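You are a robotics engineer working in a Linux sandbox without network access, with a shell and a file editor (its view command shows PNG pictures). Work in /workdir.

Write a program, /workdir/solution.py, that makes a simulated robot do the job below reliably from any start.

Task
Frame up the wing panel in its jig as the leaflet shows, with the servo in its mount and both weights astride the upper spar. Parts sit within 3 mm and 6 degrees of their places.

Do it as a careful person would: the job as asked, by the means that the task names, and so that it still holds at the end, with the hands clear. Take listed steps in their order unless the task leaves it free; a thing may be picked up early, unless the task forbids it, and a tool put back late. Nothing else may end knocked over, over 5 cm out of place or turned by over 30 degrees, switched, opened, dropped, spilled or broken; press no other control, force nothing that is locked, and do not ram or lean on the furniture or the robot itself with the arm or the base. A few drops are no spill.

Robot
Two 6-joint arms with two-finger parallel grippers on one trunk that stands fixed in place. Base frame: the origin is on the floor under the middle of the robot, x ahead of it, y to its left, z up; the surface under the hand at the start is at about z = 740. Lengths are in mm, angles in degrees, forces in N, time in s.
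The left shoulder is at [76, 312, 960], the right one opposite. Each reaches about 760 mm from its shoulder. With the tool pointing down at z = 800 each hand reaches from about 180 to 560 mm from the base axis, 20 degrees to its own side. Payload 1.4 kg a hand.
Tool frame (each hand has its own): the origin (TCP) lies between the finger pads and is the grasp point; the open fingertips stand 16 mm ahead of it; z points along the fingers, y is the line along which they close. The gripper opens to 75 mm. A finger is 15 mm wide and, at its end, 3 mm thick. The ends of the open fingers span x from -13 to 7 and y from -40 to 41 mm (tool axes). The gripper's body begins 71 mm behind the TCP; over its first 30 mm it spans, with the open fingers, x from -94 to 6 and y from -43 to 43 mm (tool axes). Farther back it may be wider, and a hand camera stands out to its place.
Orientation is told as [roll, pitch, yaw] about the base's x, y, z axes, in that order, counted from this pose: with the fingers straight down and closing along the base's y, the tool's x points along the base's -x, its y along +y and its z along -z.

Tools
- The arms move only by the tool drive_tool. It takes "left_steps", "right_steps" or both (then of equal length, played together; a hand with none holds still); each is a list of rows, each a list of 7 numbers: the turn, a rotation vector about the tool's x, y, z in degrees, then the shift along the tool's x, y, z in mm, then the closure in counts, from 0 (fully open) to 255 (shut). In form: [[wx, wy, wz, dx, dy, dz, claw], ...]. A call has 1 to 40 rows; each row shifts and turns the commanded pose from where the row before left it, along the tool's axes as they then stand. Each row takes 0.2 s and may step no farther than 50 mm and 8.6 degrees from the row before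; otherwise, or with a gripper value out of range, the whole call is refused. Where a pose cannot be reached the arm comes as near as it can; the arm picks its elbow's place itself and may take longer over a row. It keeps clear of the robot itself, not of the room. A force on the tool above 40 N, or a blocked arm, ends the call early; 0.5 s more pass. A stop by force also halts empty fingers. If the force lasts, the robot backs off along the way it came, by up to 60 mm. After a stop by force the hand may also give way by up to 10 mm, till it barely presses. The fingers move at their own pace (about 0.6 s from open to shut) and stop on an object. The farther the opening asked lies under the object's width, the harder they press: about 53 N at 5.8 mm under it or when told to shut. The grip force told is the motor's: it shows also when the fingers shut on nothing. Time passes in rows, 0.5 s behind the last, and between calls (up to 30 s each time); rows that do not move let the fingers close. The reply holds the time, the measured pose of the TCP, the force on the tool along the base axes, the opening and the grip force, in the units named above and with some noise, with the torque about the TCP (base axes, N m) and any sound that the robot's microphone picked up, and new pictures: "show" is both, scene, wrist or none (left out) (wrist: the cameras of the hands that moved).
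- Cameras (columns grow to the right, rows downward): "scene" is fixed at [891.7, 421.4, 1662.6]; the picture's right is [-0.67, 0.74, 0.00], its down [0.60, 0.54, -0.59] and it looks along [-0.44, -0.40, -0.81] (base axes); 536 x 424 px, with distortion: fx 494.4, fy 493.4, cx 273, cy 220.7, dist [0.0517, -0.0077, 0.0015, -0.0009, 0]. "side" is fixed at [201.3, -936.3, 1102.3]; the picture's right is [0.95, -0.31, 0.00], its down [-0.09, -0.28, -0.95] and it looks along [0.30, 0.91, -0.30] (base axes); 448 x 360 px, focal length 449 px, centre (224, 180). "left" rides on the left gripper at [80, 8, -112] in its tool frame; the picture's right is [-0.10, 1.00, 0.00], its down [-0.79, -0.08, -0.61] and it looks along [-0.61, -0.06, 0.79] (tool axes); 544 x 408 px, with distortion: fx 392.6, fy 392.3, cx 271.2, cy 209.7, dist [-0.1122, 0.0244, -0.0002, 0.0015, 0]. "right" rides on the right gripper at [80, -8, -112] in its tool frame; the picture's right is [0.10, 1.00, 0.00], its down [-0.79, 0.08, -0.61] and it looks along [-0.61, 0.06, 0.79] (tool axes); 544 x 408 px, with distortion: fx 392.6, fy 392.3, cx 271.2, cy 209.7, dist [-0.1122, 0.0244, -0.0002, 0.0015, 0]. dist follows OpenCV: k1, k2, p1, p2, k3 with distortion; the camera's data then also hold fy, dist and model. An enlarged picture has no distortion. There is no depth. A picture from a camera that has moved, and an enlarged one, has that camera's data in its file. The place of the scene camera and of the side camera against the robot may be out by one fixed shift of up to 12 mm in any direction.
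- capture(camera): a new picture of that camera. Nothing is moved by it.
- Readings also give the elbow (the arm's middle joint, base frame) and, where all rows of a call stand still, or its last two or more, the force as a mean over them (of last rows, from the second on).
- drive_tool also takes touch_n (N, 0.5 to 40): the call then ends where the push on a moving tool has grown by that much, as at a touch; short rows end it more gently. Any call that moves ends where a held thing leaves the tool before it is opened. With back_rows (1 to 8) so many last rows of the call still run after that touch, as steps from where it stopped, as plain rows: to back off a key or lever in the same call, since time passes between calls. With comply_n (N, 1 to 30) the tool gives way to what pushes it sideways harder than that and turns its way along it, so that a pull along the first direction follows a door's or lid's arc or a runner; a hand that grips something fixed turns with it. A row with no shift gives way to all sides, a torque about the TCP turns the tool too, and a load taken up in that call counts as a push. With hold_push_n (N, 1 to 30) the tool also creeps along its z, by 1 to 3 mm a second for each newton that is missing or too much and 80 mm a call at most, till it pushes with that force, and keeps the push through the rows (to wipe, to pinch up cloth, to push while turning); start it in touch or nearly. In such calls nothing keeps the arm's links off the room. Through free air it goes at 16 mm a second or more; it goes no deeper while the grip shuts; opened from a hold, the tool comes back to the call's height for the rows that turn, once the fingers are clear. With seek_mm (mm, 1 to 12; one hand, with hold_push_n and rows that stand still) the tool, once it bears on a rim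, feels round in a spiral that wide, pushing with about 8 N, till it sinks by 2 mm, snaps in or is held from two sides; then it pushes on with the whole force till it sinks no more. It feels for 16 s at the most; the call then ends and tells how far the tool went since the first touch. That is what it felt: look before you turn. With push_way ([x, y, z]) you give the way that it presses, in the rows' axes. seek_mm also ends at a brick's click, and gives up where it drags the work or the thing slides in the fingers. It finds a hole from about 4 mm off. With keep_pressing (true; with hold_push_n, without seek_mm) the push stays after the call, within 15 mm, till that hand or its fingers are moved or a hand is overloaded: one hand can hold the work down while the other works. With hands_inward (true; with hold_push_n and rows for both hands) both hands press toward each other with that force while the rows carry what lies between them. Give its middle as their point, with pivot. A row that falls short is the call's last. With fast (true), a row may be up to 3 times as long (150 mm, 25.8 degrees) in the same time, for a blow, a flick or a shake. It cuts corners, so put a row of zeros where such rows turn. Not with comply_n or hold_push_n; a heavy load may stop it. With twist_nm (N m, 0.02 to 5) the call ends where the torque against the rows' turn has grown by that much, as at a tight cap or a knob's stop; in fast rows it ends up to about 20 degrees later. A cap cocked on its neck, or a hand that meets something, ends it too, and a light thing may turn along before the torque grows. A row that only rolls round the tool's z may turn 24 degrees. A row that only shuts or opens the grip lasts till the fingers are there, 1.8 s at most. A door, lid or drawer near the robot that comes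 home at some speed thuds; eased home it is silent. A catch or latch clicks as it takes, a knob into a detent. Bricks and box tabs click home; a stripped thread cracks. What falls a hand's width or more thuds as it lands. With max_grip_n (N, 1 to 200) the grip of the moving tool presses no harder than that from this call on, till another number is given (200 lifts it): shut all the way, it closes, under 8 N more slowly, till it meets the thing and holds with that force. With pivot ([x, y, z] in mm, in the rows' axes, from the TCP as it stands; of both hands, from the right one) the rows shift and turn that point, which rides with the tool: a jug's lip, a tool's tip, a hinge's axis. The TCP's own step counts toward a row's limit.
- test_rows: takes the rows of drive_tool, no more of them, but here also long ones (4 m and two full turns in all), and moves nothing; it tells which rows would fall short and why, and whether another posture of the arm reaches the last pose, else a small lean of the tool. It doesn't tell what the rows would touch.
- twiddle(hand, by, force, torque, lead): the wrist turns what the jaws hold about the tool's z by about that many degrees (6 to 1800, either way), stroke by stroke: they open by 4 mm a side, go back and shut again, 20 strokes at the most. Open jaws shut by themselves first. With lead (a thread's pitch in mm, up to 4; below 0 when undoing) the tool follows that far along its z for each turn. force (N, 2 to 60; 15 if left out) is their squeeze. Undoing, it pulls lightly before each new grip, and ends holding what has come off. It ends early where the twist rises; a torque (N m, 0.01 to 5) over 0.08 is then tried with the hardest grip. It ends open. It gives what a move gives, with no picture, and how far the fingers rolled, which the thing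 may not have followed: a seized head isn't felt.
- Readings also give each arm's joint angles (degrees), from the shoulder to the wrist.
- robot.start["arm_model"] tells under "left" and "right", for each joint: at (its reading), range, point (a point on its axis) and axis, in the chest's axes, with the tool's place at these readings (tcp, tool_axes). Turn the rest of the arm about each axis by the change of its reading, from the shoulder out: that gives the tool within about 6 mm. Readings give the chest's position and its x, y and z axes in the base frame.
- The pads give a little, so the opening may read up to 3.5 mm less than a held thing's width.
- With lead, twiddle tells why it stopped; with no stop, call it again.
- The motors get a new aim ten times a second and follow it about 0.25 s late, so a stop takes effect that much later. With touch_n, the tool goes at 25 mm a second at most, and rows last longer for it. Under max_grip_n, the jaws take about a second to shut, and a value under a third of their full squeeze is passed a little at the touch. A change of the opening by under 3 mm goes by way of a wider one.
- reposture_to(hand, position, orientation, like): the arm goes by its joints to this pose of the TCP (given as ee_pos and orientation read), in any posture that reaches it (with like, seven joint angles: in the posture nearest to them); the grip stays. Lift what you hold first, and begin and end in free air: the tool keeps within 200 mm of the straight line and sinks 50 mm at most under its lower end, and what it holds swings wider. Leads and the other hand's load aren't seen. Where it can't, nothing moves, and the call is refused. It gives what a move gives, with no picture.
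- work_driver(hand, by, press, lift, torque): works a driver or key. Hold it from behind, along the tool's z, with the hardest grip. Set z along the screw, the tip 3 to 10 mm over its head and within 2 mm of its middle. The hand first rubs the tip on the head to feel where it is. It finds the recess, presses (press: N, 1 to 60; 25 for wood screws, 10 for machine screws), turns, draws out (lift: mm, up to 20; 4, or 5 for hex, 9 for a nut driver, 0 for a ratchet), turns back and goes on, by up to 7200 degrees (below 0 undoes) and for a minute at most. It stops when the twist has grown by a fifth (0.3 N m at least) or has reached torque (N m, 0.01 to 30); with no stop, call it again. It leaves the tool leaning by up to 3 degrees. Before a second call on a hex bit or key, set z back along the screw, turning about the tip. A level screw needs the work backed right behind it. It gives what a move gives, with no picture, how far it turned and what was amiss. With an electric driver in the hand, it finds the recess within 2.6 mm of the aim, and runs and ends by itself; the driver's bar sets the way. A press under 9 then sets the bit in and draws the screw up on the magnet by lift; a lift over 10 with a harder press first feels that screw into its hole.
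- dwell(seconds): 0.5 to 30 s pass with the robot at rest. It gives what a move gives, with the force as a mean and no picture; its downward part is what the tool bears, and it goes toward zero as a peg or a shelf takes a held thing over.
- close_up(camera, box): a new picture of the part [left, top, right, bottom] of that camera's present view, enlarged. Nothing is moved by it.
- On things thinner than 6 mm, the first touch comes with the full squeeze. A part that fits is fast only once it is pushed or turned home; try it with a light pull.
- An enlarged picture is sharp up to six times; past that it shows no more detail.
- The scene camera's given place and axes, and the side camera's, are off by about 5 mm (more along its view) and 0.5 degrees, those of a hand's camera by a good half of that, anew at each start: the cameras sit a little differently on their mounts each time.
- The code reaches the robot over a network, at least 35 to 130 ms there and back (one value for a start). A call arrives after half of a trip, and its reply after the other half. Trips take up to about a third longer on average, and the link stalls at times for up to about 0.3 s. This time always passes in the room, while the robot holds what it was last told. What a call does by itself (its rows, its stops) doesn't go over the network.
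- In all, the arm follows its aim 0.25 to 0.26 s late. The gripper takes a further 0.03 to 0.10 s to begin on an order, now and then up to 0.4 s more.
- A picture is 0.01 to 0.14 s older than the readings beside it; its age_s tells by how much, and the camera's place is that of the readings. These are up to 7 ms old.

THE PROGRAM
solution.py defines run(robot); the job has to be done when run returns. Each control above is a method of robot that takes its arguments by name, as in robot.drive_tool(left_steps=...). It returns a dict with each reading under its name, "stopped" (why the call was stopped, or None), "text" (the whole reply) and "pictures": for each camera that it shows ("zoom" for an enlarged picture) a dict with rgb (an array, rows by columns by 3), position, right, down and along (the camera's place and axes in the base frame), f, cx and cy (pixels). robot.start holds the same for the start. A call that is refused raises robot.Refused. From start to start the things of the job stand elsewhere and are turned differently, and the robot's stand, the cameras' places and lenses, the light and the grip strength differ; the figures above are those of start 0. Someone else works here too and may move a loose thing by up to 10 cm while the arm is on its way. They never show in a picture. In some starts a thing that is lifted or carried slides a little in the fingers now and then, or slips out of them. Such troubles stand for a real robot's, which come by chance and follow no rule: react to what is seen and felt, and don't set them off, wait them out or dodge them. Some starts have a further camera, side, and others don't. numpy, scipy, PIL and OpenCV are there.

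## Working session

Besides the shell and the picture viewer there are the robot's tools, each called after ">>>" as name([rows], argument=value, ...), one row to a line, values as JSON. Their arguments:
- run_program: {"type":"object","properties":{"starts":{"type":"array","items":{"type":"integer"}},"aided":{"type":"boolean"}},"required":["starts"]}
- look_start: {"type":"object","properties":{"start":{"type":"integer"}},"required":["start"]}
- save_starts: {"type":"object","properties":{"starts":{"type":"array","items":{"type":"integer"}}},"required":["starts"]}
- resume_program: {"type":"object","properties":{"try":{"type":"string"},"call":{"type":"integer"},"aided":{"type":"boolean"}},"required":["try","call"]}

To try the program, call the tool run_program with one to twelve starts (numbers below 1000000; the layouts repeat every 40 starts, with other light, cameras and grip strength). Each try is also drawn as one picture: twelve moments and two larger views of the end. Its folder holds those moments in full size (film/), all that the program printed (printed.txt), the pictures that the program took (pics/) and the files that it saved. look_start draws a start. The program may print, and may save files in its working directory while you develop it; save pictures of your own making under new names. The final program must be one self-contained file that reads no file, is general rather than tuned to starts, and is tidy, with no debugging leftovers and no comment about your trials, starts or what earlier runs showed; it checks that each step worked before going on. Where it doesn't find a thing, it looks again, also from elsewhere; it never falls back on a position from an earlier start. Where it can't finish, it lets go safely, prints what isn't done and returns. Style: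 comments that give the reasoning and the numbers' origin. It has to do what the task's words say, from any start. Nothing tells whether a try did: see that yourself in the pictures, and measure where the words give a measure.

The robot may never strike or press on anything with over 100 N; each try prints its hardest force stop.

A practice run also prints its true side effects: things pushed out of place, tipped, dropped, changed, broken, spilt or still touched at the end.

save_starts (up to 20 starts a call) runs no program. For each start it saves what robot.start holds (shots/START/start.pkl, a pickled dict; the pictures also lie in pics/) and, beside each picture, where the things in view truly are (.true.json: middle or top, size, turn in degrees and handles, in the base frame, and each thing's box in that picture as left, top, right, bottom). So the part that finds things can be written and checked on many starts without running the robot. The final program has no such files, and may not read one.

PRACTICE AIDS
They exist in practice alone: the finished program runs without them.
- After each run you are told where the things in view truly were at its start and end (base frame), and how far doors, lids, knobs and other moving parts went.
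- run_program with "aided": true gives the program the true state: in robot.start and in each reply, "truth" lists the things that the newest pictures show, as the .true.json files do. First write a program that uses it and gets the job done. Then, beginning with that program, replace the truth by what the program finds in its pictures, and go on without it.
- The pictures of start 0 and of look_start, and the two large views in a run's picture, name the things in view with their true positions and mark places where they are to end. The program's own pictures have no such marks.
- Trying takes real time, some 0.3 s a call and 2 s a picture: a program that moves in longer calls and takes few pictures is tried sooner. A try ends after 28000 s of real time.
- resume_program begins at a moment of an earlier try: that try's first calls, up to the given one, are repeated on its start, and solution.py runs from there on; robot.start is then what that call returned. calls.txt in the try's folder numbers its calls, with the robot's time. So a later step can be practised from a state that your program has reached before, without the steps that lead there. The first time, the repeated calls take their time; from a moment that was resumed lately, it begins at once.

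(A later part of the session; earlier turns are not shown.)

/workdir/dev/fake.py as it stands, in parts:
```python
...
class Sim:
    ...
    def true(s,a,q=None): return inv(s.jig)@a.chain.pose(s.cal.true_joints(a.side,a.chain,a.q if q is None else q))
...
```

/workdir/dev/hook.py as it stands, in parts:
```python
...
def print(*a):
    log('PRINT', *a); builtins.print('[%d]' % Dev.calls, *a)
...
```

```bash
cd /workdir; cat src/90_job.py src/35_kinds.py src/30_models.py
```

```text
# ======================================================================================
# The job, in the leaflet's order.
# ======================================================================================

def rib_steps(kind, slots):
    """Far slots come first, so that the near ones are still free for handing a rib from one arm to the other."""
    return [(f'{kind.name} in slot {slot}', kind, Place(at(0, SLOTS[slot - 1], 0), 11)) for slot in slots]


STEPS = [('lower spar', SPRUCE_SPAR, Place(at(SPAR_X, 0, 0), 9)),
         *rib_steps(BROWN_RIB, (1, 2)), *rib_steps(ORANGE_RIB, (6, 5)), *rib_steps(BALSA_RIB, (9, 8, 7, 4, 3)),
         # Its rounded nose finds the stops, so it is aimed a little toward them.
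         ('leading edge', LEADING_EDGE, Place(at(-82, 0, 0), 16)),
         ('trailing edge', TRAILING_EDGE, Place(at(88.5, 0, 0), 11)),
         ('front carbon spar', CARBON_SPAR, Place(at(CARBON_X[0], 0, NOTCH_FLOORS[CARBON_X[0]]), 10.5)),
         ('rear carbon spar', CARBON_SPAR, Place(at(CARBON_X[1], 0, NOTCH_FLOORS[CARBON_X[1]]), 10)),
         ('upper spar', SPRUCE_SPAR, Place(at(SPAR_X, 0, NOTCH_FLOORS[SPAR_X]), 11)),
         ('servo mount', MOUNT, Place(at(RECESS_X, -19, 10), 11.5, snug=True)),
         ('servo', SERVO, Place(at(RECESS_X, -19, 5.7), 18.5, snug=True)),
         ('weight by the root', WEIGHT, Place(at(SPAR_X, 95, 18), 13)),
         ('weight by the tip', WEIGHT, Place(at(SPAR_X, -133, 18), 13))]
# The trailing edge is first laid on the ribs' tails, where it tips to their slope.
ON_TAILS = Place(at(54, 0, rib_height(41)), 6, False, at(53.5, 0, rib_height(53.5), pitch=15.5))


class Job(Handler):
    def push_out(self, thing):
        """Pushes the trailing edge down the ribs' tails until it drops in between them and the stops.

        Its place lies too far out for an upright tool, and nothing there would guide it in from above.
        """
        start = apply(thing.T, thing.kind.corners)[:, 0].min() - 6
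        for arm, y, lean in [(arm, y, lean) for lean in (-30, -40) for y in (-19, 19) for arm in self.arms[::-1]]:
            # The open fingers stand in two gaps between ribs and push with their far corners.
            first, last = (at(x, y, 10.5, pitch=lean) @ pose(TOOL_DOWN) @ at(6.5) @ inv(FINGERTIP) for x in (start, 78))
            if arm.ease(last) > 3:
                self.take_turn(arm).travel(shifted(first, 30 * UP), 73)
                self.look(arm)
                arm.slide(shifted(first, 27 * UP))
                arm.slide(first)
                self.look(arm)
                arm.slide(first)
                arm.slide(last, 1.5, free=False)
                arm.slide(shifted(last, (-10, 0, 3)), free=False)
                arm.back_off()
                thing.T = at(88.5, 0, 0)
                return arm
        raise Missing('no hand reaches the trailing edge\'s place')

    def make_room(self, thing):
        """For a part that no hand can grip: moves a loose neighbour aside, or else has the part looked at afresh."""
        for other in self.things:
            if (isinstance(other.kind, Block) and other is not thing and other.T is not None and not other.placed
                    and np.linalg.norm(other.middle() - thing.middle()) < 70):
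                for place in self.on_mat(other, other.kind.RESTS[:1])[:1]:
                    if self.plan(other, place).grasp is not None:
                        return self.advance(other, place)
        thing.lose()
        raise Trouble(f'no hand can grip the {thing.kind.name} as it seems to lie')

    def advance(self, thing, place):
        """One move of a part toward its place."""
        if any(arm.load not in (None, thing) for arm in self.arms):
            raise Trouble('a hand still holds another part')
        if thing.holder is None:
            if thing.T is None and not self.find(thing):
                raise Missing(f'the {thing.kind.name} was not found')
            if isinstance(thing.kind, Block):      # its neighbours should be known before the fingers go down
                for other in self.things:
                    if other.T is None and isinstance(other.kind, Block) and not other.sought:
                        self.find(other)
            if thing.kind is TRAILING_EDGE and np.linalg.norm((thing.T[:3, 3] - (65, 0, 10)) / (30, 3, 12)) < 1:
                return self.check(self.push_out(thing), thing, place)
            move = self.plan(thing, ON_TAILS if thing.kind is TRAILING_EDGE else place)
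            if move.grasp is None:
                return self.make_room(thing)
            self.tried.append(move)
            self.pick(thing, move)
        arm = thing.holder
        for target in arm.move.place, arm.move.origin:     # if it will not go in, it goes back for a new grasp
            if self.put(arm, target):
                arm.back_off()
                if target is arm.move.origin and isinstance(thing.kind, Block):      # it may lie otherwise than it seemed
                    return thing.lose()
                if target.tipped is not None:
                    target, thing.T = Place(target.tipped, target.rise, False), target.tipped
                return self.check(arm, thing, target)
        raise Trouble(f'the {thing.kind.name} does not sit down')

    def recover(self, keep=None):
        """Lifts the hands.  A part that is still between the fingers is set down, unless it is the one to keep."""
        for arm in self.arms:
            thing = arm.load
            if thing is not None and not arm.move.grasp.fits(arm.opening):
                print(f'the {thing.kind.name} has left the fingers')
                thing.lose(*[end.T for end in (arm.move.place, arm.move.origin) if gap(end.T, thing.where())[0] < 60])
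            try:
                if not arm.parked:
                    arm.slide(arm.raised(arm.tool()), 5)
                if arm.load not in (None, keep):
                    self.give_back(arm)
            except Trouble as trouble:
                print(trouble)

    def fitted(self, kind, place):
        return next((thing for thing in self.things if thing.kind is kind and thing.placed and place.holds(thing)), None)

    def undone(self):
        return [(name, kind, place) for name, kind, place in STEPS if not self.fitted(kind, place)]

    def is_pinned(self, thing):
        """Whether something lies on the part, and would be torn out with it."""
        return self.depth(thing, thing.T) > 5

    def install(self, kind, place):
        """False if the part is not in its place after six moves or tries."""
        spare = [thing for thing in self.things if thing.kind is kind and not thing.placed]
        thing = min(spare, key=lambda t: 1e4 if t.T is None else np.linalg.norm(t.T[:3, 3] - place.T[:3, 3]))
        for tries_left in range(6, -1, -1):
            if thing.T is not None and thing.holder is None:
                thing.placed = place.holds(thing)
                if thing.placed:
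                    self.tried = []
                    return True
                if gap(thing.T, place.T)[0] < 10 and self.is_pinned(thing):
                    raise Missing(f'the {kind.name} is out of place under other parts')
            if tries_left:
                keep = thing if thing.holder is None and tries_left > 1 else None      # for one more try with this grasp
                try:
                    self.advance(thing, place)
                except Missing:
                    raise
                except Trouble as trouble:
                    print(trouble)
                    self.recover(keep)
        print(f'the {kind.name} would not go in')
        return False

    def review(self):
        """Looks once more at every part that is in, since later work or someone else may have shifted it."""
        for _, kind, place in STEPS:
            thing = self.fitted(kind, place)
            if thing is not None and not self.is_pinned(thing):
                arm = self.right if place.T[1, 3] > 0 else self.left
                self.other(arm).park()
                self.check(arm, thing, place)
                thing.placed = thing.T is not None and place.holds(thing)

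    def build(self):
        """Whenever a part will not go in, those before it are checked and, if need be, put in anew."""
        for _ in range(4):
            try:
                if len(self.things) < len(STEPS):
                    self.find_jig()
                    self.take_stock()
                for _, kind, place in self.undone():
                    if not self.install(kind, place):
                        break
                self.review()
                if not self.undone():
                    return
            except Missing:
                raise
            except Trouble as trouble:
                print(trouble)
                self.recover()

    def withdraw(self):
        """Sets down what is held and takes the hands clear."""
        for _ in range(3):
            try:
                for arm in self.arms:
                    if arm.load is not None:
                        self.recover()
                    arm.park()
            except Trouble as trouble:
                print(trouble)


def run(robot):
    job = Job(robot)
    try:
        job.build()
    except (Trouble, robot.Refused) as trouble:
        print(trouble)
    finally:
        job.withdraw()
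    undone = [name for name, _, _ in job.undone()]
    print('Not done: ' + ', '.join(undone) if undone else 'The panel is framed up.')

# ======================================================================================
# The kinds of parts: how each may be gripped, and how it may lie.
# ======================================================================================

class Grasp:
    """The tool's pose in a part's frame, the width between the pads, and how second-rate it is."""

    def __init__(self, tool, width, cost):
        self.tool, self.width, self.cost = tool, width, cost

    def fits(self, opening):
        """The pads give, so the opening may read up to 3.5 mm too little."""
        return max(self.width - 4, 2) < opening < self.width + 2


def pinches(point, axis, width, cost, leans=range(-45, 46, 15), beyond=0.):
    """Grasps that close on a point along one of the part's axes, with the fingertips so far beyond it."""
    across = at(*point) @ dict(x=at(yaw=90), y=at(), z=at(roll=90))[axis]
    return [Grasp(across @ at(yaw=flip) @ at(pitch=lean) @ pose(TOOL_DOWN) @ at(z=beyond) @ inv(FINGERTIP),
                  width, cost + (min(abs(lean), 45) / 30) ** 2 * .6) for flip in (0, 180) for lean in leans]


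class Kind:
    """hue: the name of its colour test.  reversible: it fits either way round.  kg: what the arm has to bear."""

    def __init__(self, name, solid, hue, grasps, reversible=False, kg=0., rounding=0., gloss=0.):
        self.name, self.solid, self.hue, self.reversible, self.kg = name, solid, hue, reversible, kg
        self.grasps, solid.rounding, solid.gloss = sorted(grasps, key=lambda grasp: grasp.cost), rounding, gloss
        low, high = solid.corners.min(0), solid.corners.max(0)
        self.size, self.middle = high - low, (high + low) / 2
        self.corners = box(*zip(low, high), 'unknown').corners
        self.outline, self.surface = box(*zip(low, high), 'unknown').edge_points(20), solid.edge_points(self.size.max() / 150 + 1)
        self.guided = self.corners[:4]     # the points that meet the guides

    def differ(self, A, B, mm, degrees):
        """Whether two poses of such a part are further apart than this."""
        return (np.linalg.norm(apply(A, self.middle) - apply(B, self.middle)) > mm
                or min(gap(A @ at(yaw=yaw), B)[1] for yaw in {0, 180 * self.reversible}) > degrees)


class Rib(Kind):
    LYING = spread([2.5, .2, .5], [1.5, .5, .2])     # its play in a pair of clips
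    SEATED = spread([2, .1, .3], [.5, .3, .15])      # and over the lower spar
    ASKEW = spread([6, 3, 2], [3, 2, 3])             # how far off it may be if it has not gone in
    GUESSED, GUESSES = spread(5, 4), 10              # how far off a guess from its outline is, and how many to try
    WEIGHTS = 1., .7                                 # how much a miss in x and y matters as it goes in
    SWING = 1.5                                      # degrees that move its far end across its guide
    RESTS = at(), at(roll=90), at(roll=-90)
    SKEW = .2                                        # degrees by which it may lie askew between the pads

    def __init__(self, paint):
        # Held ahead of its middle, the nose is in the camera's view.  Beside a fence the grip must be shallow.
        grasps = [grasp for x, far in ((-28, 0), (-12, .3)) for z in (14, 17, 20, 23)
                  for grasp in pinches((x, 0, z), 'y', 4, far + ((z - 14) / 7) ** 2, range(-45, 16, 15))]
        super().__init__(paint + ' rib', rib_solid(paint), 'wood', grasps)
        self.guided = np.array([(-43., 0, 0), (55, 0, 0)])


class Strip(Kind):
    LYING = spread([.1, .5, .5], [1.5, 1.5, .3])
    SEATED = spread([.05, .5, .15], [.5, .6, .2])
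    ASKEW = spread([1.2, 6, 1], 3)
    GUESSED, GUESSES = spread([.5, 2, 1.5], [3, 8, 1]), 6
    WEIGHTS = 1., .8
    SWING = .7
    RESTS = at(),
    SKEW = .5

    def __init__(self, name, outline, paint, shoulder, reversible=False):
        """shoulder: the height under which the pads must get on both sides, or the strip is squeezed out."""
        width, grasps = np.ptp(np.array(outline)[:, 0]), []
        for y, low, lean in product((-95, -57, -19, 19, 57, 95), (-4.5, -2, .1, 1.2, 3), range(-45, 46, 15)):
            z = low + 6.5 * abs(np.sin(lean * DEG))      # low is the height of the fingers' lower corner
            bite = shoulder - (low + z) / 2
            if bite > 1:                   # the fingers go down between two ribs
                grasps += pinches((0, y, z), 'x', width, (y / 65) ** 2 + 5 / bite ** 2 + .15 * (z + 2), [lean])
        super().__init__(name, prism(outline, 1, -HALF_SPAN, HALF_SPAN, paint), 'dark' if paint == 'black' else 'wood',
                         grasps, reversible)


class Block(Kind):
    LYING = spread(1.5, 1.)
    SEATED = spread([.7, .7, 2], [.7, 1.2, .3])
    ASKEW = spread(6, 3.5)
    GUESSED, GUESSES = spread(6, 1.5), 10
    WEIGHTS = 1., 1.
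    SWING = 3.
    RESTS = at(), at(pitch=90), at(pitch=-90), at(roll=90), at(roll=-90), at(roll=180)
    SKEW = 1.


def block_pinches(width, axis, points, beyonds):
    """Grasps from all round at (point, cost) pairs and (depth, cost) pairs; those in between serve in tight spots."""
    return [grasp for (point, cost), (beyond, more), odd in product(points, beyonds, (0, 1))
            for grasp in pinches(point, axis, width, cost + more + odd, range(5 * odd - 180, 180, 10), beyond)]


BALSA_RIB, BROWN_RIB, ORANGE_RIB = Rib('balsa'), Rib('brown'), Rib('orange')
SPRUCE_SPAR = Strip('spruce spar', [(-4, 0), (4, 0), (4, 8), (-4, 8)], 'spruce', 8, reversible=True)
CARBON_SPAR = Strip('carbon spar', [(-3, 0), (3, 0), (3, 6), (-3, 6)], 'black', 6, reversible=True)
LEADING_EDGE = Strip('leading edge', [(-4, 0), (6, 0), (6, 12.6), (0, 10.2), (-4, 7.2), (-6, 3.5)], 'balsa', 3.5)
TRAILING_EDGE = Strip('trailing edge', [(-13, 0), (13, 0), (13, 1.8), (-13, 7.8)], 'balsa', 1.8)
# Grasps off the middle, and those from top to bottom, serve for a part that leans on the mat's edge or has fallen over.
MOUNT = Block('mount', mount_solid(), 'red', reversible=True, gloss=.45, grasps=(
    block_pinches(32, 'x', [((0, 0, 7), 0), ((0, -10, 7), 1.5), ((0, 10, 7), 1.5)], [(4, 0), (1, .7)])
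    + block_pinches(42, 'y', [((0, 0, 9.5), 1), ((-9, 0, 9.5), 2.5), ((9, 0, 9.5), 2.5)], [(4, 0)])))
# In its mount the servo can only be held above its tabs.
SERVO = Block('servo', servo_solid(), 'dark', rounding=.3, gloss=.45, grasps=(
    [grasp for beyond, cost in ((9, 0), (3, .5), (1.5, 1.5)) for grasp in pinches((0, 0, 20), 'x', 12, cost, beyond=beyond)]
    + block_pinches(12, 'x', [((0, 0, 12), .5)], [(3, 0)])
    + block_pinches(32, 'y', [((0, 0, 16), 1), ((-4, 0, 16), 2), ((4, 0, 16), 2)], [(3.5, 0), (1.5, 3)])
    + block_pinches(26.8, 'z', [((0, -2, 13.4), 3)], [(2, 0)])))
WEIGHT = Block('weight', weight_solid(), 'brass', reversible=True, kg=.19, rounding=.25, gloss=.45, grasps=(
    block_pinches(36, 'x', [((0, 0, 15), 0)], [(3, 0), (-3, 1.5)])
    + block_pinches(26, 'y', [((0, 0, 18), .3), ((-8, 0, 18), 2), ((8, 0, 18), 2)], [(4, 0)])
    + block_pinches(26, 'z', [((-11, 0, 13), 3), ((11, 0, 13), 3)], [(3, 0), (-3, 1.5)])))
KIT = {BALSA_RIB: 5, BROWN_RIB: 2, ORANGE_RIB: 2, SPRUCE_SPAR: 2, CARBON_SPAR: 2, LEADING_EDGE: 1, TRAILING_EDGE: 1,
       MOUNT: 1, SERVO: 1, WEIGHT: 2}

# ======================================================================================
# Models, measured from close-ups.  The jig's frame has its origin on the plate under the
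# middle of the fifth rib, x along the chord toward the trailing edge, y toward the root.
# Each part is drawn as it lies in the finished panel, with its origin on its underside.
# ======================================================================================

SLOTS = 152 - 38. * np.arange(9)         # y of the nine ribs, from the root
SPAR_X, CARBON_X = -25., (-55., 32.)
MAT_Z, TABLE_Z = -14., -26.
TABLE_X, TABLE_Y = (-240., 175.), (-680., 640.)      # up to the leaflet, and to the wall at the root end
RACK_X, RACK_SLOTS = 35., 201 + 28. * np.arange(9)     # the rack for ribs, on the mat beyond the root
LANE_X, LANE_Z, LANES = -35., -2., (-222., -259., -296., -333., -370., -414.)      # the rack for strips
HALF_SPAN, FENCE_TOP = 156., 26.


def clip(middle, inner, height):
    """The outlines of a clip's two jaws; their chamfers take a part that is up to 1.6 mm off."""
    jaw = (inner, 0), (inner + 5, 0), (inner + 5, height), (inner + 1.2, height), (inner, height - 2.5)
    return [[(middle + s * across, z) for across, z in jaw] for s in (-1, 1)]


def rib_clips(y, paint):
    return [prism(jaw, 0, x - 6, x + 6, paint) for jaw in clip(y, 2.4, 7.6) for x in (-43, 55)]


def jig_solid():
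    """The jig and the two racks that are fixed beside it."""
    pieces = [box((-102, 122), (-175, 175), (MAT_Z, 0), 'plate'), box((-90, 110), (164.7, 172), (0, .1), 'red')]
    pieces += [jaw for y in SLOTS for jaw in rib_clips(y, 'blue')]
    pieces += [prism(jaw, 1, y - 6, y + 6, 'blue') for jaw in clip(SPAR_X, 4.4, 5.5) for y in (133, -95)]
    for s in (-1, 1):
        pieces += [box(x, (95 * s - 12, 95 * s + 12), (0, 6), 'blue') for x in ((-93.8, -87.8), (101.8, 107.8))]
        fence = (156.8, 0), (164.7, 0), (164.7, FENCE_TOP), (158.9, FENCE_TOP), (156.8, 19)
        pieces.append(prism([(s * y, z) for y, z in fence], 0, -90, 110, 'spruce'))
        pieces.append(box((LANE_X + 100 * s - 6, LANE_X + 100 * s + 6), (-434, -205), (MAT_Z, LANE_Z), 'spruce'))
    pieces += [moved(jaw, at(RACK_X, 0, MAT_Z)) for y in RACK_SLOTS for jaw in rib_clips(y, 'spruce')]
    return union(pieces)


def mat_solid():
    mat = box((-200, 130), (-440, 450), (TABLE_Z, MAT_Z), 'brown')
    mat.paints[1] = PAINT['mat']
    return mat


RIB_TOP = np.array([(-75, 12.8), (-67, 18.7), (-58.4, 21.7), (-51.6, 24.3), (-40, 27.1), (-29.4, 27.6),
                    (-20.6, 27.6), (-5, 27), (15, 23.7), (28.6, 20.4), (35.4, 18.8), (75, 7.8)])
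NOTCH_FLOORS = {CARBON_X[0]: 17.2, SPAR_X: 20., CARBON_X[1]: 13.7}
RECESS_X, RECESS_FLOOR = 5., 18.         # the orange ribs' seat for the mount


def rib_height(x):
    return np.interp(x, *RIB_TOP.T)


def rib_solid(paint):
    """Every notch is 0.8 mm wider than what goes into it."""
    cuts = [(x, 4.4 if x == SPAR_X else 3.4, floor) for x, floor in NOTCH_FLOORS.items()]
    cuts += [(RECESS_X, 16.4, RECESS_FLOOR)] * (paint == 'orange')
    pieces = [[(x, z)] for x, z in RIB_TOP if all(abs(x - middle) > half + .1 for middle, half, _ in cuts)]
    for middle, half, floor in cuts:
        a, b = middle - half, middle + half
        pieces.append([(a, rib_height(a)), (a, floor), (b, floor), (b, rib_height(b))])
    under = [(75, 0), (SPAR_X + 4.4, 0), (SPAR_X + 4.4, 8.3), (SPAR_X - 4.4, 8.3), (SPAR_X - 4.4, 0), (-75, 0)]
    return prism(sum(sorted(pieces), []) + under, 1, -2, 2, paint)


def strip(outline, paint):
    return prism(outline, 1, -HALF_SPAN, HALF_SPAN, paint)


def mount_solid():
    """A flange 32 x 42 x 3 on a body 32 x 33 x 8, with a hole 12.8 x 23.8."""
    side = [(-16.5, 0), (16.5, 0), (16.5, 8), (21, 8), (21, 11), (-21, 11), (-21, 8), (-16.5, 8)]
    end = [(11.9, 0), (16.5, 0), (16.5, 8), (21, 8), (21, 11), (11.9, 11)]
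    return union([prism(side, 0, *x, 'red') for x in ((-16, -6.4), (6.4, 16))]
                 + [prism([(s * y, z) for y, z in end], 0, -6.4, 6.4, 'red') for s in (-1, 1)])


def servo_solid():
    """Body, two tabs, the label, and the hub toward -y with its white horn."""
    hub = [(5.5 * np.cos(a), 5.5 * np.sin(a) - 5.7) for a in np.arange(12) * 30 * DEG]
    return union([box((-6, 6), (-11.5, 11.5), (0, 22.3), 'black'), prism(hub, 2, 22.3, 25.5, 'black'),
                  box((-2, 2), (-8.1, 7.1), (25.5, 26.8), 'white'),
                  box((-6.05, -6), (-9.2, 9.2), (4, 10), 'spruce')]
                 + [box((-6, 6), y, (15.3, 16.8), 'black') for y in ((-16, -11.5), (11.5, 16))])


def weight_solid():
    """The chamfers of its groove look darker than the faces beside them."""
    side = (4.6, 10), (4.6, 1.6), (6.2, 0), (18, 0), (18, 26)
    weight = prism([*side, *[(-x, z) for x, z in side[::-1]]], 1, -13, 13, 'brass')
    weight.paints[abs(weight.normals[:, 0] * weight.normals[:, 2]) > .1] = PAINT['bevel']
    return weight


def fingers_solid(opening, paint='robot'):
    """The two fingers in the tool's frame: z, x from and to, and thickness, from the tip back."""
    rings = (16, -8, 5, 2.9), (-15.5, -29.5, 8.5, 6.1), (-57, -47, 9, 23)
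    return union([loft([[(x, s * (opening / 2 + y), z) for x, y in ((b, 0), (b, t), (a, .8 * t), (a, 0))]
                        for z, a, b, t in rings], paint) for s in (-1, 1)])


JIG, MAT = jig_solid(), mat_solid()
CLIPS = np.array([(x, y + s, 5) for y in SLOTS for x in (-43, 55) for s in (-5, 5)]
                 + [(SPAR_X + s, y, 4) for y in (133, -95) for s in (-7, 7)]
                 + [(x, y, 4) for x in (-91, 105) for y in (-95, 95)])      # middles of the blue pieces
CHEST_FRONT, CHEST_TOP = 157., 867.      # the plate that bears the shoulders (base frame), as test_rows bounds it
CHEST = box((-100, CHEST_FRONT + 8), (-465, 465), (800, CHEST_TOP), 'robot')
WRIST = union([box((-50, 12), (-72, 72), (-100, -56), 'robot'), box((-105, -50), (-50, 50), (-100, -62), 'robot'),
               box((-80, -8), (-36, 36), (-270, -100), 'robot')])
FINGERTIP = at(-1.5, 0, 16)              # the middle of the fingers' ends in the tool's frame
FINGER_POINTS = fingers_solid(1e-3).edge_points(1.5)
BODY_POINTS = union([WRIST, box((70, 106), (-22, 22), (-141, -105), 'robot')]).edge_points(25)     # with the camera
HAND_OUTLINE = np.vstack([fingers_solid(50).corners, BODY_POINTS])
```

```bash
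cd /workdir; ls shots 2>/dev/null; ls dev; cat dev/tpark.py; cat dev/sm.sh; cat dev/lg.sh; ls runs | tail -14; sed -n 1,60p dev/fake.py
```

```text
0
1
10
11
12
13
14
15
16
17
18
19
2
3
4
5
6
7
8
9
alib.py
build.py
crop.py
dv.py
ev_across.py
exp_cal.py
exp_dither.py
exp_glide.py
exp_jit.py
exp_meas.py
exp_prof.py
exp_ramp.py
exp_survey.py
fake.py
fitarm.py
fitarm2.py
fitbench.py
fitfinger.py
fitjig.py
fitrib.py
fitservo.py
fitsmall.py
fitstrip.py
hook.py
hyst.py
lg.sh
mc.py
miss.py
ov.py
plan.py
probe_chest.py
rel.py
replay.py
ribrows.pkl
rl.py
show.py
sm.sh
src_020
src_022
src_024
src_025
src_026
src_027
src_030
src_old
stock.pkl
sub.py
t1.py
t2.py
t3.py
t4.py
t5.py
t6.py
t7.py
tfuse.py
tident.py
tpark.py
tplan.py
trev.py
trib.py
tstock.py
tstrip.py
tsweep.py
v0.py
why.py
why2.py
x1.py
x2.py
x3.py
xlib.py
import sys; sys.path.insert(0,'/workdir/dev')
from tplan import *
cands=[(-150,400,170,-40,43),(-110,400,170,-40,45),(-110,380,170,-40,40),(-70,400,170,-40,50),(-70,380,150,-40,48),(-150,370,170,-40,35),(-150,400,150,-40,35),(-110,400,140,-40,43),(-30,400,150,-40,55)]
j=world(467,-110)
for c in cands:
    x,y,z,p,yaw=c; a=j.right; T=at(x,-y,z,0,p,yaw)@pose(TOOL_DOWN); C=inv(T@a.mount); P=apply(C,[(0,0,0),(-90,-160,0),(110,-160,0),(-90,160,0),(110,160,0),(-150,-100,-14),(-150,200,-14)]); px=P[:,:2]/P[:,2:]*392+(271,210)
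    print(c,px.round().astype(int).tolist())
    for side in 'left','right':
        row=[]
        for jx in 317,367,417,467,517,567:
            e=[]
            for jy in -210,-160,-110,-60,-10,40,90:
                j.calibration.jig=at(jx,jy,766); a=getattr(j,side); e.append(min(99,a.ease(at(x,y*a.sign,z,0,p,-yaw*a.sign)@pose(TOOL_DOWN))))
            row.append(' '.join('%2.0f'%v for v in e))
        print('  ',side[0],' | '.join(row))
#!/bin/bash
# sm.sh RUNNO : one line per start
for d in /workdir/runs/$1*; do echo -n "== ${d##*/}: "; awk '$0 ~ /STEP|is_home -> False|PRINT|TEXT|put -> False|FIND/' $d/log.txt | sed -E 's/^ *([0-9]+) +[0-9.\/]+ +/\1 /; s/ pics.*//; s/is_home -> False/NH/; s/STEP ([0-9]+).*/S\1/; s/PRINT //; s/stopped short: stopped in row [0-9]+ \([a-z ]*\)//; s/; the commanded.*//; s/\(the readings.*//; s/Not done.*/NOT DONE/' | cut -c1-90 | tr '\n' ';' | sed -E 's/[0-9]+ S([0-9]+);/&/g'; echo; done
#!/bin/bash
# lg.sh RUN FROM TO [grep pattern]
awk -v a=$2 -v b=$3 '$1>=a && $1<=b' /workdir/runs/$1/log.txt | grep -E "${4:-.}" | sed -E 's/^ *([0-9]+) +[0-9.\/]+ +/\1 /; s/ lead .*//; s/-0\.0/0/g; s/ +/ /g; s/\[ /[/g; s/ yaw / y/; s/ tilt / t/; s/tool \([^)]*\) (w [0-9.]+) (F \[[^]]*\]) held/\1 \2 held/; s/(look . jig [A-Za-z]+ [0-9.]+ [0-9]+ tipshift \[[^]]*\]).*/\1/; s/True/T/; s/ jig T//; s/tipshift //' | cut -c1-190
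033_start20
033_start21
033_start22
033_start23
033_start24
033_start25
033_start26
033_start27
033_start28
033_start29
033_start30
033_start31
fake0
fake1
"""fake.py JX JY [seed=N] [skip=K] [drop=step:n] ... : runs solution.py (dev build) on an ideal stand-in"""
import sys, os, pickle, time
o=dict(a.split('=') for a in sys.argv[3:]); name=o.get('name','0'); os.makedirs('/workdir/runs/fake%s'%name,exist_ok=True); os.chdir('/workdir/runs/fake%s'%name)
import glob
src=''.join(open(f).read() for f in sorted(glob.glob('/workdir/src/*.py')))
exec(compile(src+'\nSTOP_AT=%d\nRESUME=""\n'%int(o.get('stop',99))+open('/workdir/dev/hook.py').read(),'solution','exec'),globals())
cv2.setNumThreads(1)
RGB=dict(unknown=(175,177,180),plate=(100,105,115),mat=(145,150,155),blue=(60,95,160),spruce=(225,190,120),balsa=(235,220,165),brown=(150,100,70),orange=(225,130,45),red=(185,45,45),brass=(205,170,50),bevel=(120,100,30),black=(35,35,37),white=(230,230,230),robot=(30,30,30))
RGB=np.array([RGB[k] for k in PAINTS],float)
class Body:
    def __init__(s,kind,T):
        s.kind,s.T,s.hand=kind,T,None; s.pts=kind.solid.edge_points(4 if not isinstance(kind,Block) else 2)
class Sim:
    class Refused(Exception): pass
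    def __init__(s,jig,bodies):
        s.start=pickle.load(open('/workdir/shots/0/start.pkl','rb')); s.jig,s.bodies,s.t=jig,bodies,0; s.cal=Calibration(); s.arms={}; s.warned=set(); s.events={}
        for side in 'left','right':
            a=s.arms[side]=Arm(s,side,s.cal); a.load=None; a.free=a.q.copy(); a.cmd=a.q.copy()
    def true(s,a,q=None): return inv(s.jig)@a.chain.pose(s.cal.true_joints(a.side,a.chain,a.q if q is None else q))
    def where(s,b): return b.T if b.hand is None else s.true(b.hand)@b.T
    def relief(s,p,without):
        key=(tuple(np.round(p[:2]/20)),id(without),tuple(round(float(b.T[:3,3].sum()),1) if not b.hand else 0 for b in s.bodies))
        if s.events.get('key')!=key:
            r=Relief([(JIG,np.eye(4)),(MAT,np.eye(4))]+[(b.kind.solid,b.T) for b in s.bodies if b is not without and not b.hand],p); r.grown[0]=cv2.erode(r.grown[0],np.ones((5,5))); s.events.update(key=key,relief=r)
        return s.events['relief']
    def settle(s,b):
        r=s.relief(b.T[:3,3],b)
        if b.kind is TRAILING_EDGE and abs(b.T[0,3]-54)<4 and abs(b.T[1,3])<3: b.T=ON_TAILS.tipped.copy(); return
        for _,k,p in STEPS:
            for w in p.ways(k):
                if k is b.kind and gap(w.T,b.T)[0]<5 and gap(w.T,b.T)[1]<5: b.T=w.T.copy(); return
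        m=apply(b.T,b.kind.middle); R=b.T[:3,:3]; i=np.argmax(abs(R[2])); v=R[:,i]*np.sign(R[2,i]); c=np.cross(v,UP); R=turn(c/max(np.linalg.norm(c),1e-9)*np.arccos(min(v[2],1)))@R
        b.T=pose(R,m)@at(*-b.kind.middle); b.T=shifted(b.T,-UP*r.clearance(apply(b.T,b.pts)))
    def warn(s,what):
        if (what,Dev.calls) not in s.warned: s.warned.add((what,Dev.calls)); log('TEXT SIM',what)
    def drive_tool(s,left_steps=None,right_steps=None,max_grip_n=None):
        stopped=None
        for side,rows in ('left',left_steps),('right',right_steps):
            a=s.arms[side]
            for n,row in enumerate(rows or []):
                assert np.linalg.norm(row[:3])<=8.6 and np.linalg.norm(row[3:6])<=50 and len(rows)<=40 and 0<=row[6]<=255
                a.aim=a.aim@pose(turn(np.array(row[:3])*DEG),row[3:6]); a.cmd,miss=a.chain.solve(a.aim,a.cmd); s.t+=.2
                if miss>3: s.warn('out of reach')
                kg=a.load.kind.kg if a.load else 0; load,a.load=a.load,None
                a.free=np.clip(a.free,a.cmd-a.LAG,a.cmd+a.LAG); q=a.free-a.strain(a.free,UP*9.81*kg); a.load=load; T=s.true(a,q)
                if T[2,3]<90:
                    r=s.relief(T[:3,3],a.load); near=min(s.bodies,key=lambda b:np.linalg.norm(b.T[:3,3]-T[:3,3]))
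                    if a.load:
                        want=[w for _,k,p in STEPS if k is a.load.kind for w in p.ways(k)]+[a.move.place] if a.move else []
                        deep=-r.clearance(apply(T@a.load.T,a.load.pts))
                        snug=[w for w in want if w.snug and np.linalg.norm((w.T-s.true(a)@a.load.T)[:2,3])<7 and gap(w.T,T@a.load.T)[1]<22]
                        if deep>0:
                            before=s.true(a); T2=shifted(before,-UP*max(0,r.clearance(apply(before@a.load.T,a.load.pts))))
                            if snug: T2=shifted(snug[0].T,UP*max(0,(T@a.load.T-snug[0].T)[2,3]))@inv(a.load.T)
                            if T[2,3]<before[2,3]+.5 or snug:
                                q=a.chain.solve(s.jig@T2,q)[0]; q=q+q-s.cal.true_joints(side,a.chain,q); q=a.chain.solve(a.chain.pose(q)@inv(s.true(a,q))@T2,q)[0]; T=s.true(a,q)
                            else: s.warn('load scrapes')
                    fp=FINGER_POINTS+np.sign(FINGER_POINTS)*(0,a.opening/2+.3,0)
                    te=[b for b in s.bodies if b.kind is TRAILING_EDGE and not b.hand and 50<b.T[0,3]<80]
                    if te and not a.load and a.opening>60 and T[2,3]<35 and apply(T,FINGERTIP[:3,3])[0]>65: te[0].T=at(88.5,0,0)
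```

>>> look_start(start=25)

```text
t: 0.0
left_ee_pos: [314.0, 119.0, 972.9]
left_orientation: [0.1, -0.6, 0.0]
left_ft_force: [-0.3, 0.1, 0.1]
left_torque: [0.01, -0.01, 0.01]
left_gripper_width: 75.2
left_grip_force: 0.1
left_joint angles: [31.5, 16.3, 0.0, 87.3, 75.8, 90.4, 31.4]
left_elbow: [139.7, 246.4, 1214.4]
right_ee_pos: [267.0, -453.9, 971.2]
right_orientation: [-0.7, 0.7, -0.1]
right_ft_force: [0.1, 0.0, 0.4]
right_torque: [0.02, 0.0, 0.01]
right_gripper_width: 74.9
right_grip_force: 0.0
right_joint angles: [-31.0, 5.1, 0.0, 101.3, 73.8, 90.9, -30.9]
right_elbow: [95.2, -322.5, 1225.0]
chest position: [0.0, 0.1, 960.0]
chest axes: [[1.0, 0.0, 0.0], [0.0, 1.0, 0.0], [0.0, 0.0, 1.0]]
pictures: runs/034_start25/pics/000_scene.png, runs/034_start25/pics/000_right.png, runs/034_start25/pics/000_left.png, runs/034_start25/pics/000_side.png
```

View /workdir/runs/034_start25/pics/000_scene.png

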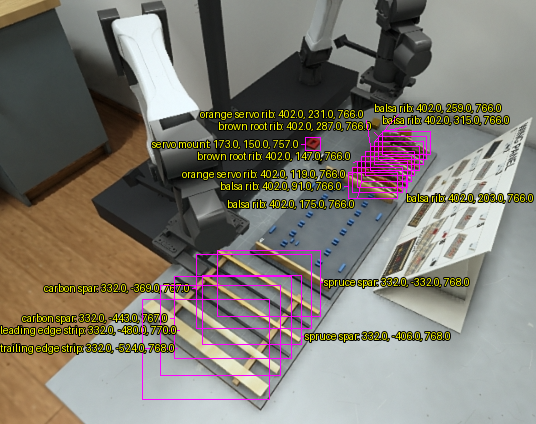

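>>> save_starts(starts=[20,21,22,23,24,25,26,27,28,29,30,31,32,33,34,35,36,37,38,39])

```text
shots/20: start.pkl, pics/000_scene.true.json, pics/000_right.true.json, pics/000_left.true.json, pics/000_side.true.json
shots/21: start.pkl, pics/000_scene.true.json, pics/000_right.true.json, pics/000_left.true.json, pics/000_side.true.json
shots/22: start.pkl, pics/000_scene.true.json, pics/000_right.true.json, pics/000_left.true.json, pics/000_side.true.json
shots/23: start.pkl, pics/000_scene.true.json, pics/000_right.true.json, pics/000_left.true.json, pics/000_side.true.json
shots/24: start.pkl, pics/000_scene.true.json, pics/000_right.true.json, pics/000_left.true.json, pics/000_side.true.json
shots/25: start.pkl, pics/000_scene.true.json, pics/000_right.true.json, pics/000_left.true.json, pics/000_side.true.json
shots/26: start.pkl, pics/000_scene.true.json, pics/000_right.true.json, pics/000_left.true.json, pics/000_side.true.json
shots/27: start.pkl, pics/000_scene.true.json, pics/000_right.true.json, pics/000_left.true.json, pics/000_side.true.json
shots/28: start.pkl, pics/000_scene.true.json, pics/000_right.true.json, pics/000_left.true.json, pics/000_side.true.json
shots/29: start.pkl, pics/000_scene.true.json, pics/000_right.true.json, pics/000_left.true.json, pics/000_side.true.json
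shots/30: start.pkl, pics/000_scene.true.json, pics/000_right.true.json, pics/000_left.true.json, pics/000_side.true.json
shots/31: start.pkl, pics/000_scene.true.json, pics/000_right.true.json, pics/000_left.true.json, pics/000_side.true.json
shots/32: start.pkl, pics/000_scene.true.json, pics/000_right.true.json, pics/000_left.true.json, pics/000_side.true.json
shots/33: start.pkl, pics/000_scene.true.json, pics/000_right.true.json, pics/000_left.true.json, pics/000_side.true.json
shots/34: start.pkl, pics/000_scene.true.json, pics/000_right.true.json, pics/000_left.true.json, pics/000_side.true.json
shots/35: start.pkl, pics/000_scene.true.json, pics/000_right.true.json, pics/000_left.true.json, pics/000_side.true.json
shots/36: start.pkl, pics/000_scene.true.json, pics/000_right.true.json, pics/000_left.true.json, pics/000_side.true.json
shots/37: start.pkl, pics/000_scene.true.json, pics/000_right.true.json, pics/000_left.true.json, pics/000_side.true.json
shots/38: start.pkl, pics/000_scene.true.json, pics/000_right.true.json, pics/000_left.true.json, pics/000_side.true.json
shots/39: start.pkl, pics/000_scene.true.json, pics/000_right.true.json, pics/000_left.true.json, pics/000_side.true.json
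```

```bash
cd /workdir; cat > dev/lay.py <<'E'
import json,glob,sys
for s in range(40):
    seen={}
    for f in glob.glob(f'shots/{s}/pics/*.true.json'):
        d=json.load(open(f)); d=d if isinstance(d,list) else d.get('things',d)
        for t in d:
            p=t.get('middle') or t.get('top'); seen[(t['name'],tuple(round(v) for v in p))]=t
    ribs=[p for (n,p) in seen if 'rib' in n]
    jx=ribs[0][0]-35; jy=min(p[1] for p in ribs)-201
    other=[(n,(p[0]-jx,p[1]-jy,p[2]-766),p,t.get('turn')) for (n,p),t in seen.items() if 'rib' not in n and not (abs(p[0]-jx+35)<3 and p[1]-jy<-200 and p[2]>760)]
    print(s,(jx,jy),len(ribs),[(n.split()[-1] if 'edge' not in n else n[:2],a,'base',b[:2],t) for n,a,b,t in other])
E
python3 dev/lay.py
```

```text
Traceback (most recent call last):
  File "/workdir/dev/lay.py", line 7, in <module>
    p=t.get('middle') or t.get('top'); seen[(t['name'],tuple(round(v) for v in p))]=t
                                                                               ^
TypeError: 'NoneType' object is not iterable
```

```bash
cd /workdir; head -c 700 shots/25/pics/000_scene.true.json
```

```text
{"time_s": 0.0, "things": [{"name": "brown root rib", "centre": [402.0, 147.0, 766.0], "size": [4.0, 150.0, 28.0], "yaw": -90.0, "tilt": 0, "foot_top_z": [752.0, 780.0], "box": [357, 161, 407, 187]}, {"name": "brown root rib", "centre": [402.0, 287.0, 766.0], "size": [4.0, 150.0, 28.0], "yaw": -90.0, "tilt": 0, "foot_top_z": [752.0, 780.0], "box": [378, 136, 426, 159]}, {"name": "balsa rib", "centre": [402.0, 315.0, 766.0], "size": [4.0, 150.0, 28.0], "yaw": -90.0, "tilt": 0, "foot_top_z": [752.0, 780.0], "box": [382, 131, 430, 154]}, {"name": "balsa rib", "centre": [402.0, 91.0, 766.0], "size": [4.0, 150.0, 28.0], "yaw": -90.0, "tilt": 0, "foot_top_z":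 [752.0, 780.0], "box": [348, 172, 397,
```

```bash
cd /workdir; sed -i "s/t.get('middle') or t.get('top')/t['centre']/; s/t.get('turn')/(t['yaw'],t['tilt'])/" dev/lay.py; python3 dev/lay.py | sed "s/'//g; s/, /,/g"
```

```text
0 (467,-60) 9 [(mount,(-203,-179,-9),base,(264,-239),(40.0,32))]
1 (467,-110) 9 [(le,(79,-502,-20),base,(546,-612),(13.0,0)),(mount,(-137,344,-9),base,(330,234),(68.0,0))]
2 (467,-160) 9 [(mount,(-179,94,-9),base,(288,-66),(142.0,0))]
3 (517,-110) 9 [(le,(-41,-502,-20),base,(476,-612),(167.0,0)),(mount,(-191,-30,-9),base,(326,-140),(-122.0,0))]
4 (517,-110) 9 [(mount,(-205,18,-10),base,(312,-92),(-112.0,30))]
5 (467,-160) 9 [(le,(5,-533,-20),base,(472,-693),(-7.0,0)),(mount,(-199,104,-9),base,(268,-56),(-66.0,0))]
6 (467,-160) 9 [(le,(-4,-490,-20),base,(463,-650),(-176.0,0)),(mount,(-159,-164,-9),base,(308,-324),(-47.0,0))]
7 (517,-110) 9 [(mount,(-173,-152,-9),base,(344,-262),(9.0,0))]
8 (417,-60) 9 [(mount,(-96,318,-9),base,(321,258),(-124.0,0))]
9 (467,-60) 9 [(mount,(-105,385,-9),base,(362,325),(-121.0,0))]
10 (417,-110) 9 [(mount,(-206,301,-12),base,(211,191),(85.0,34))]
11 (467,-110) 9 [(mount,(-208,9,-12),base,(259,-101),(-16.0,27))]
12 (467,-160) 9 [(mount,(-101,425,-9),base,(366,265),(-5.0,0))]
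13 (467,-10) 9 [(mount,(-208,213,-12),base,(259,203),(-116.0,25))]
14 (517,-60) 9 [(mount,(-189,152,-9),base,(328,92),(142.0,0))]
15 (517,-110) 9 [(mount,(-158,-16,-9),base,(359,-126),(108.0,0))]
16 (517,-10) 9 [(mount,(-177,-54,-9),base,(340,-64),(-105.0,0))]
17 (517,-110) 9 [(mount,(-216,12,-14),base,(301,-98),(105.0,26))]
18 (417,-60) 9 [(mount,(-164,-11,-9),base,(253,-71),(145.0,0))]
19 (517,-10) 9 [(mount,(-154,165,-9),base,(363,155),(134.0,0))]
20 (517,-60) 9 [(mount,(-150,301,-9),base,(367,241),(26.0,0))]
21 (417,-110) 9 [(mount,(-111,235,-9),base,(306,125),(-47.0,0))]
22 (517,-110) 9 [(mount,(-158,-103,-9),base,(359,-213),(-3.0,0))]
23 (417,-110) 9 [(mount,(-87,254,-9),base,(330,144),(-79.0,0))]
24 (517,-10) 9 [(mount,(-173,329,-9),base,(344,319),(109.0,0))]
25 (367,-110) 9 [(mount,(-194,260,-9),base,(173,150),(-88.0,0))]
26 (367,-110) 9 [(mount,(-191,41,-9),base,(176,-69),(-164.0,0))]
27 (467,-60) 9 [(le,(-15,-500,-20),base,(452,-560),(-7.0,0)),(mount,(-208,153,-12),base,(259,93),(118.0,25))]
28 (467,-60) 9 [(mount,(-213,-92,-14),base,(254,-152),(-82.0,28))]
29 (417,-60) 9 [(mount,(-168,139,-9),base,(249,79),(-32.0,0))]
30 (467,-10) 9 [(mount,(-194,255,-9),base,(273,245),(51.0,0))]
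31 (467,40) 9 [(le,(30,-535,-20),base,(497,-495),(-160.0,0)),(mount,(-165,-87,-9),base,(302,-47),(131.0,0))]
32 (517,-10) 9 [(mount,(-162,-37,-9),base,(355,-47),(123.0,0))]
33 (517,-10) 9 [(mount,(-192,170,-9),base,(325,160),(-88.0,0))]
34 (417,-60) 9 [(mount,(-208,186,-12),base,(209,126),(-56.0,25))]
35 (467,40) 9 [(mount,(-188,235,-9),base,(279,275),(-4.0,0))]
36 (467,-10) 9 [(mount,(-211,-59,-13),base,(256,-69),(-22.0,23))]
37 (517,-110) 9 [(mount,(-205,-100,-11),base,(312,-210),(-76.0,32))]
38 (417,-10) 9 [(le,(24,-517,-20),base,(441,-527),(-174.0,0)),(mount,(-208,9,-12),base,(209,-1),(107.0,26))]
39 (517,-10) 9 [(mount,(-212,356,-13),base,(305,346),(-165.0,23))]
```

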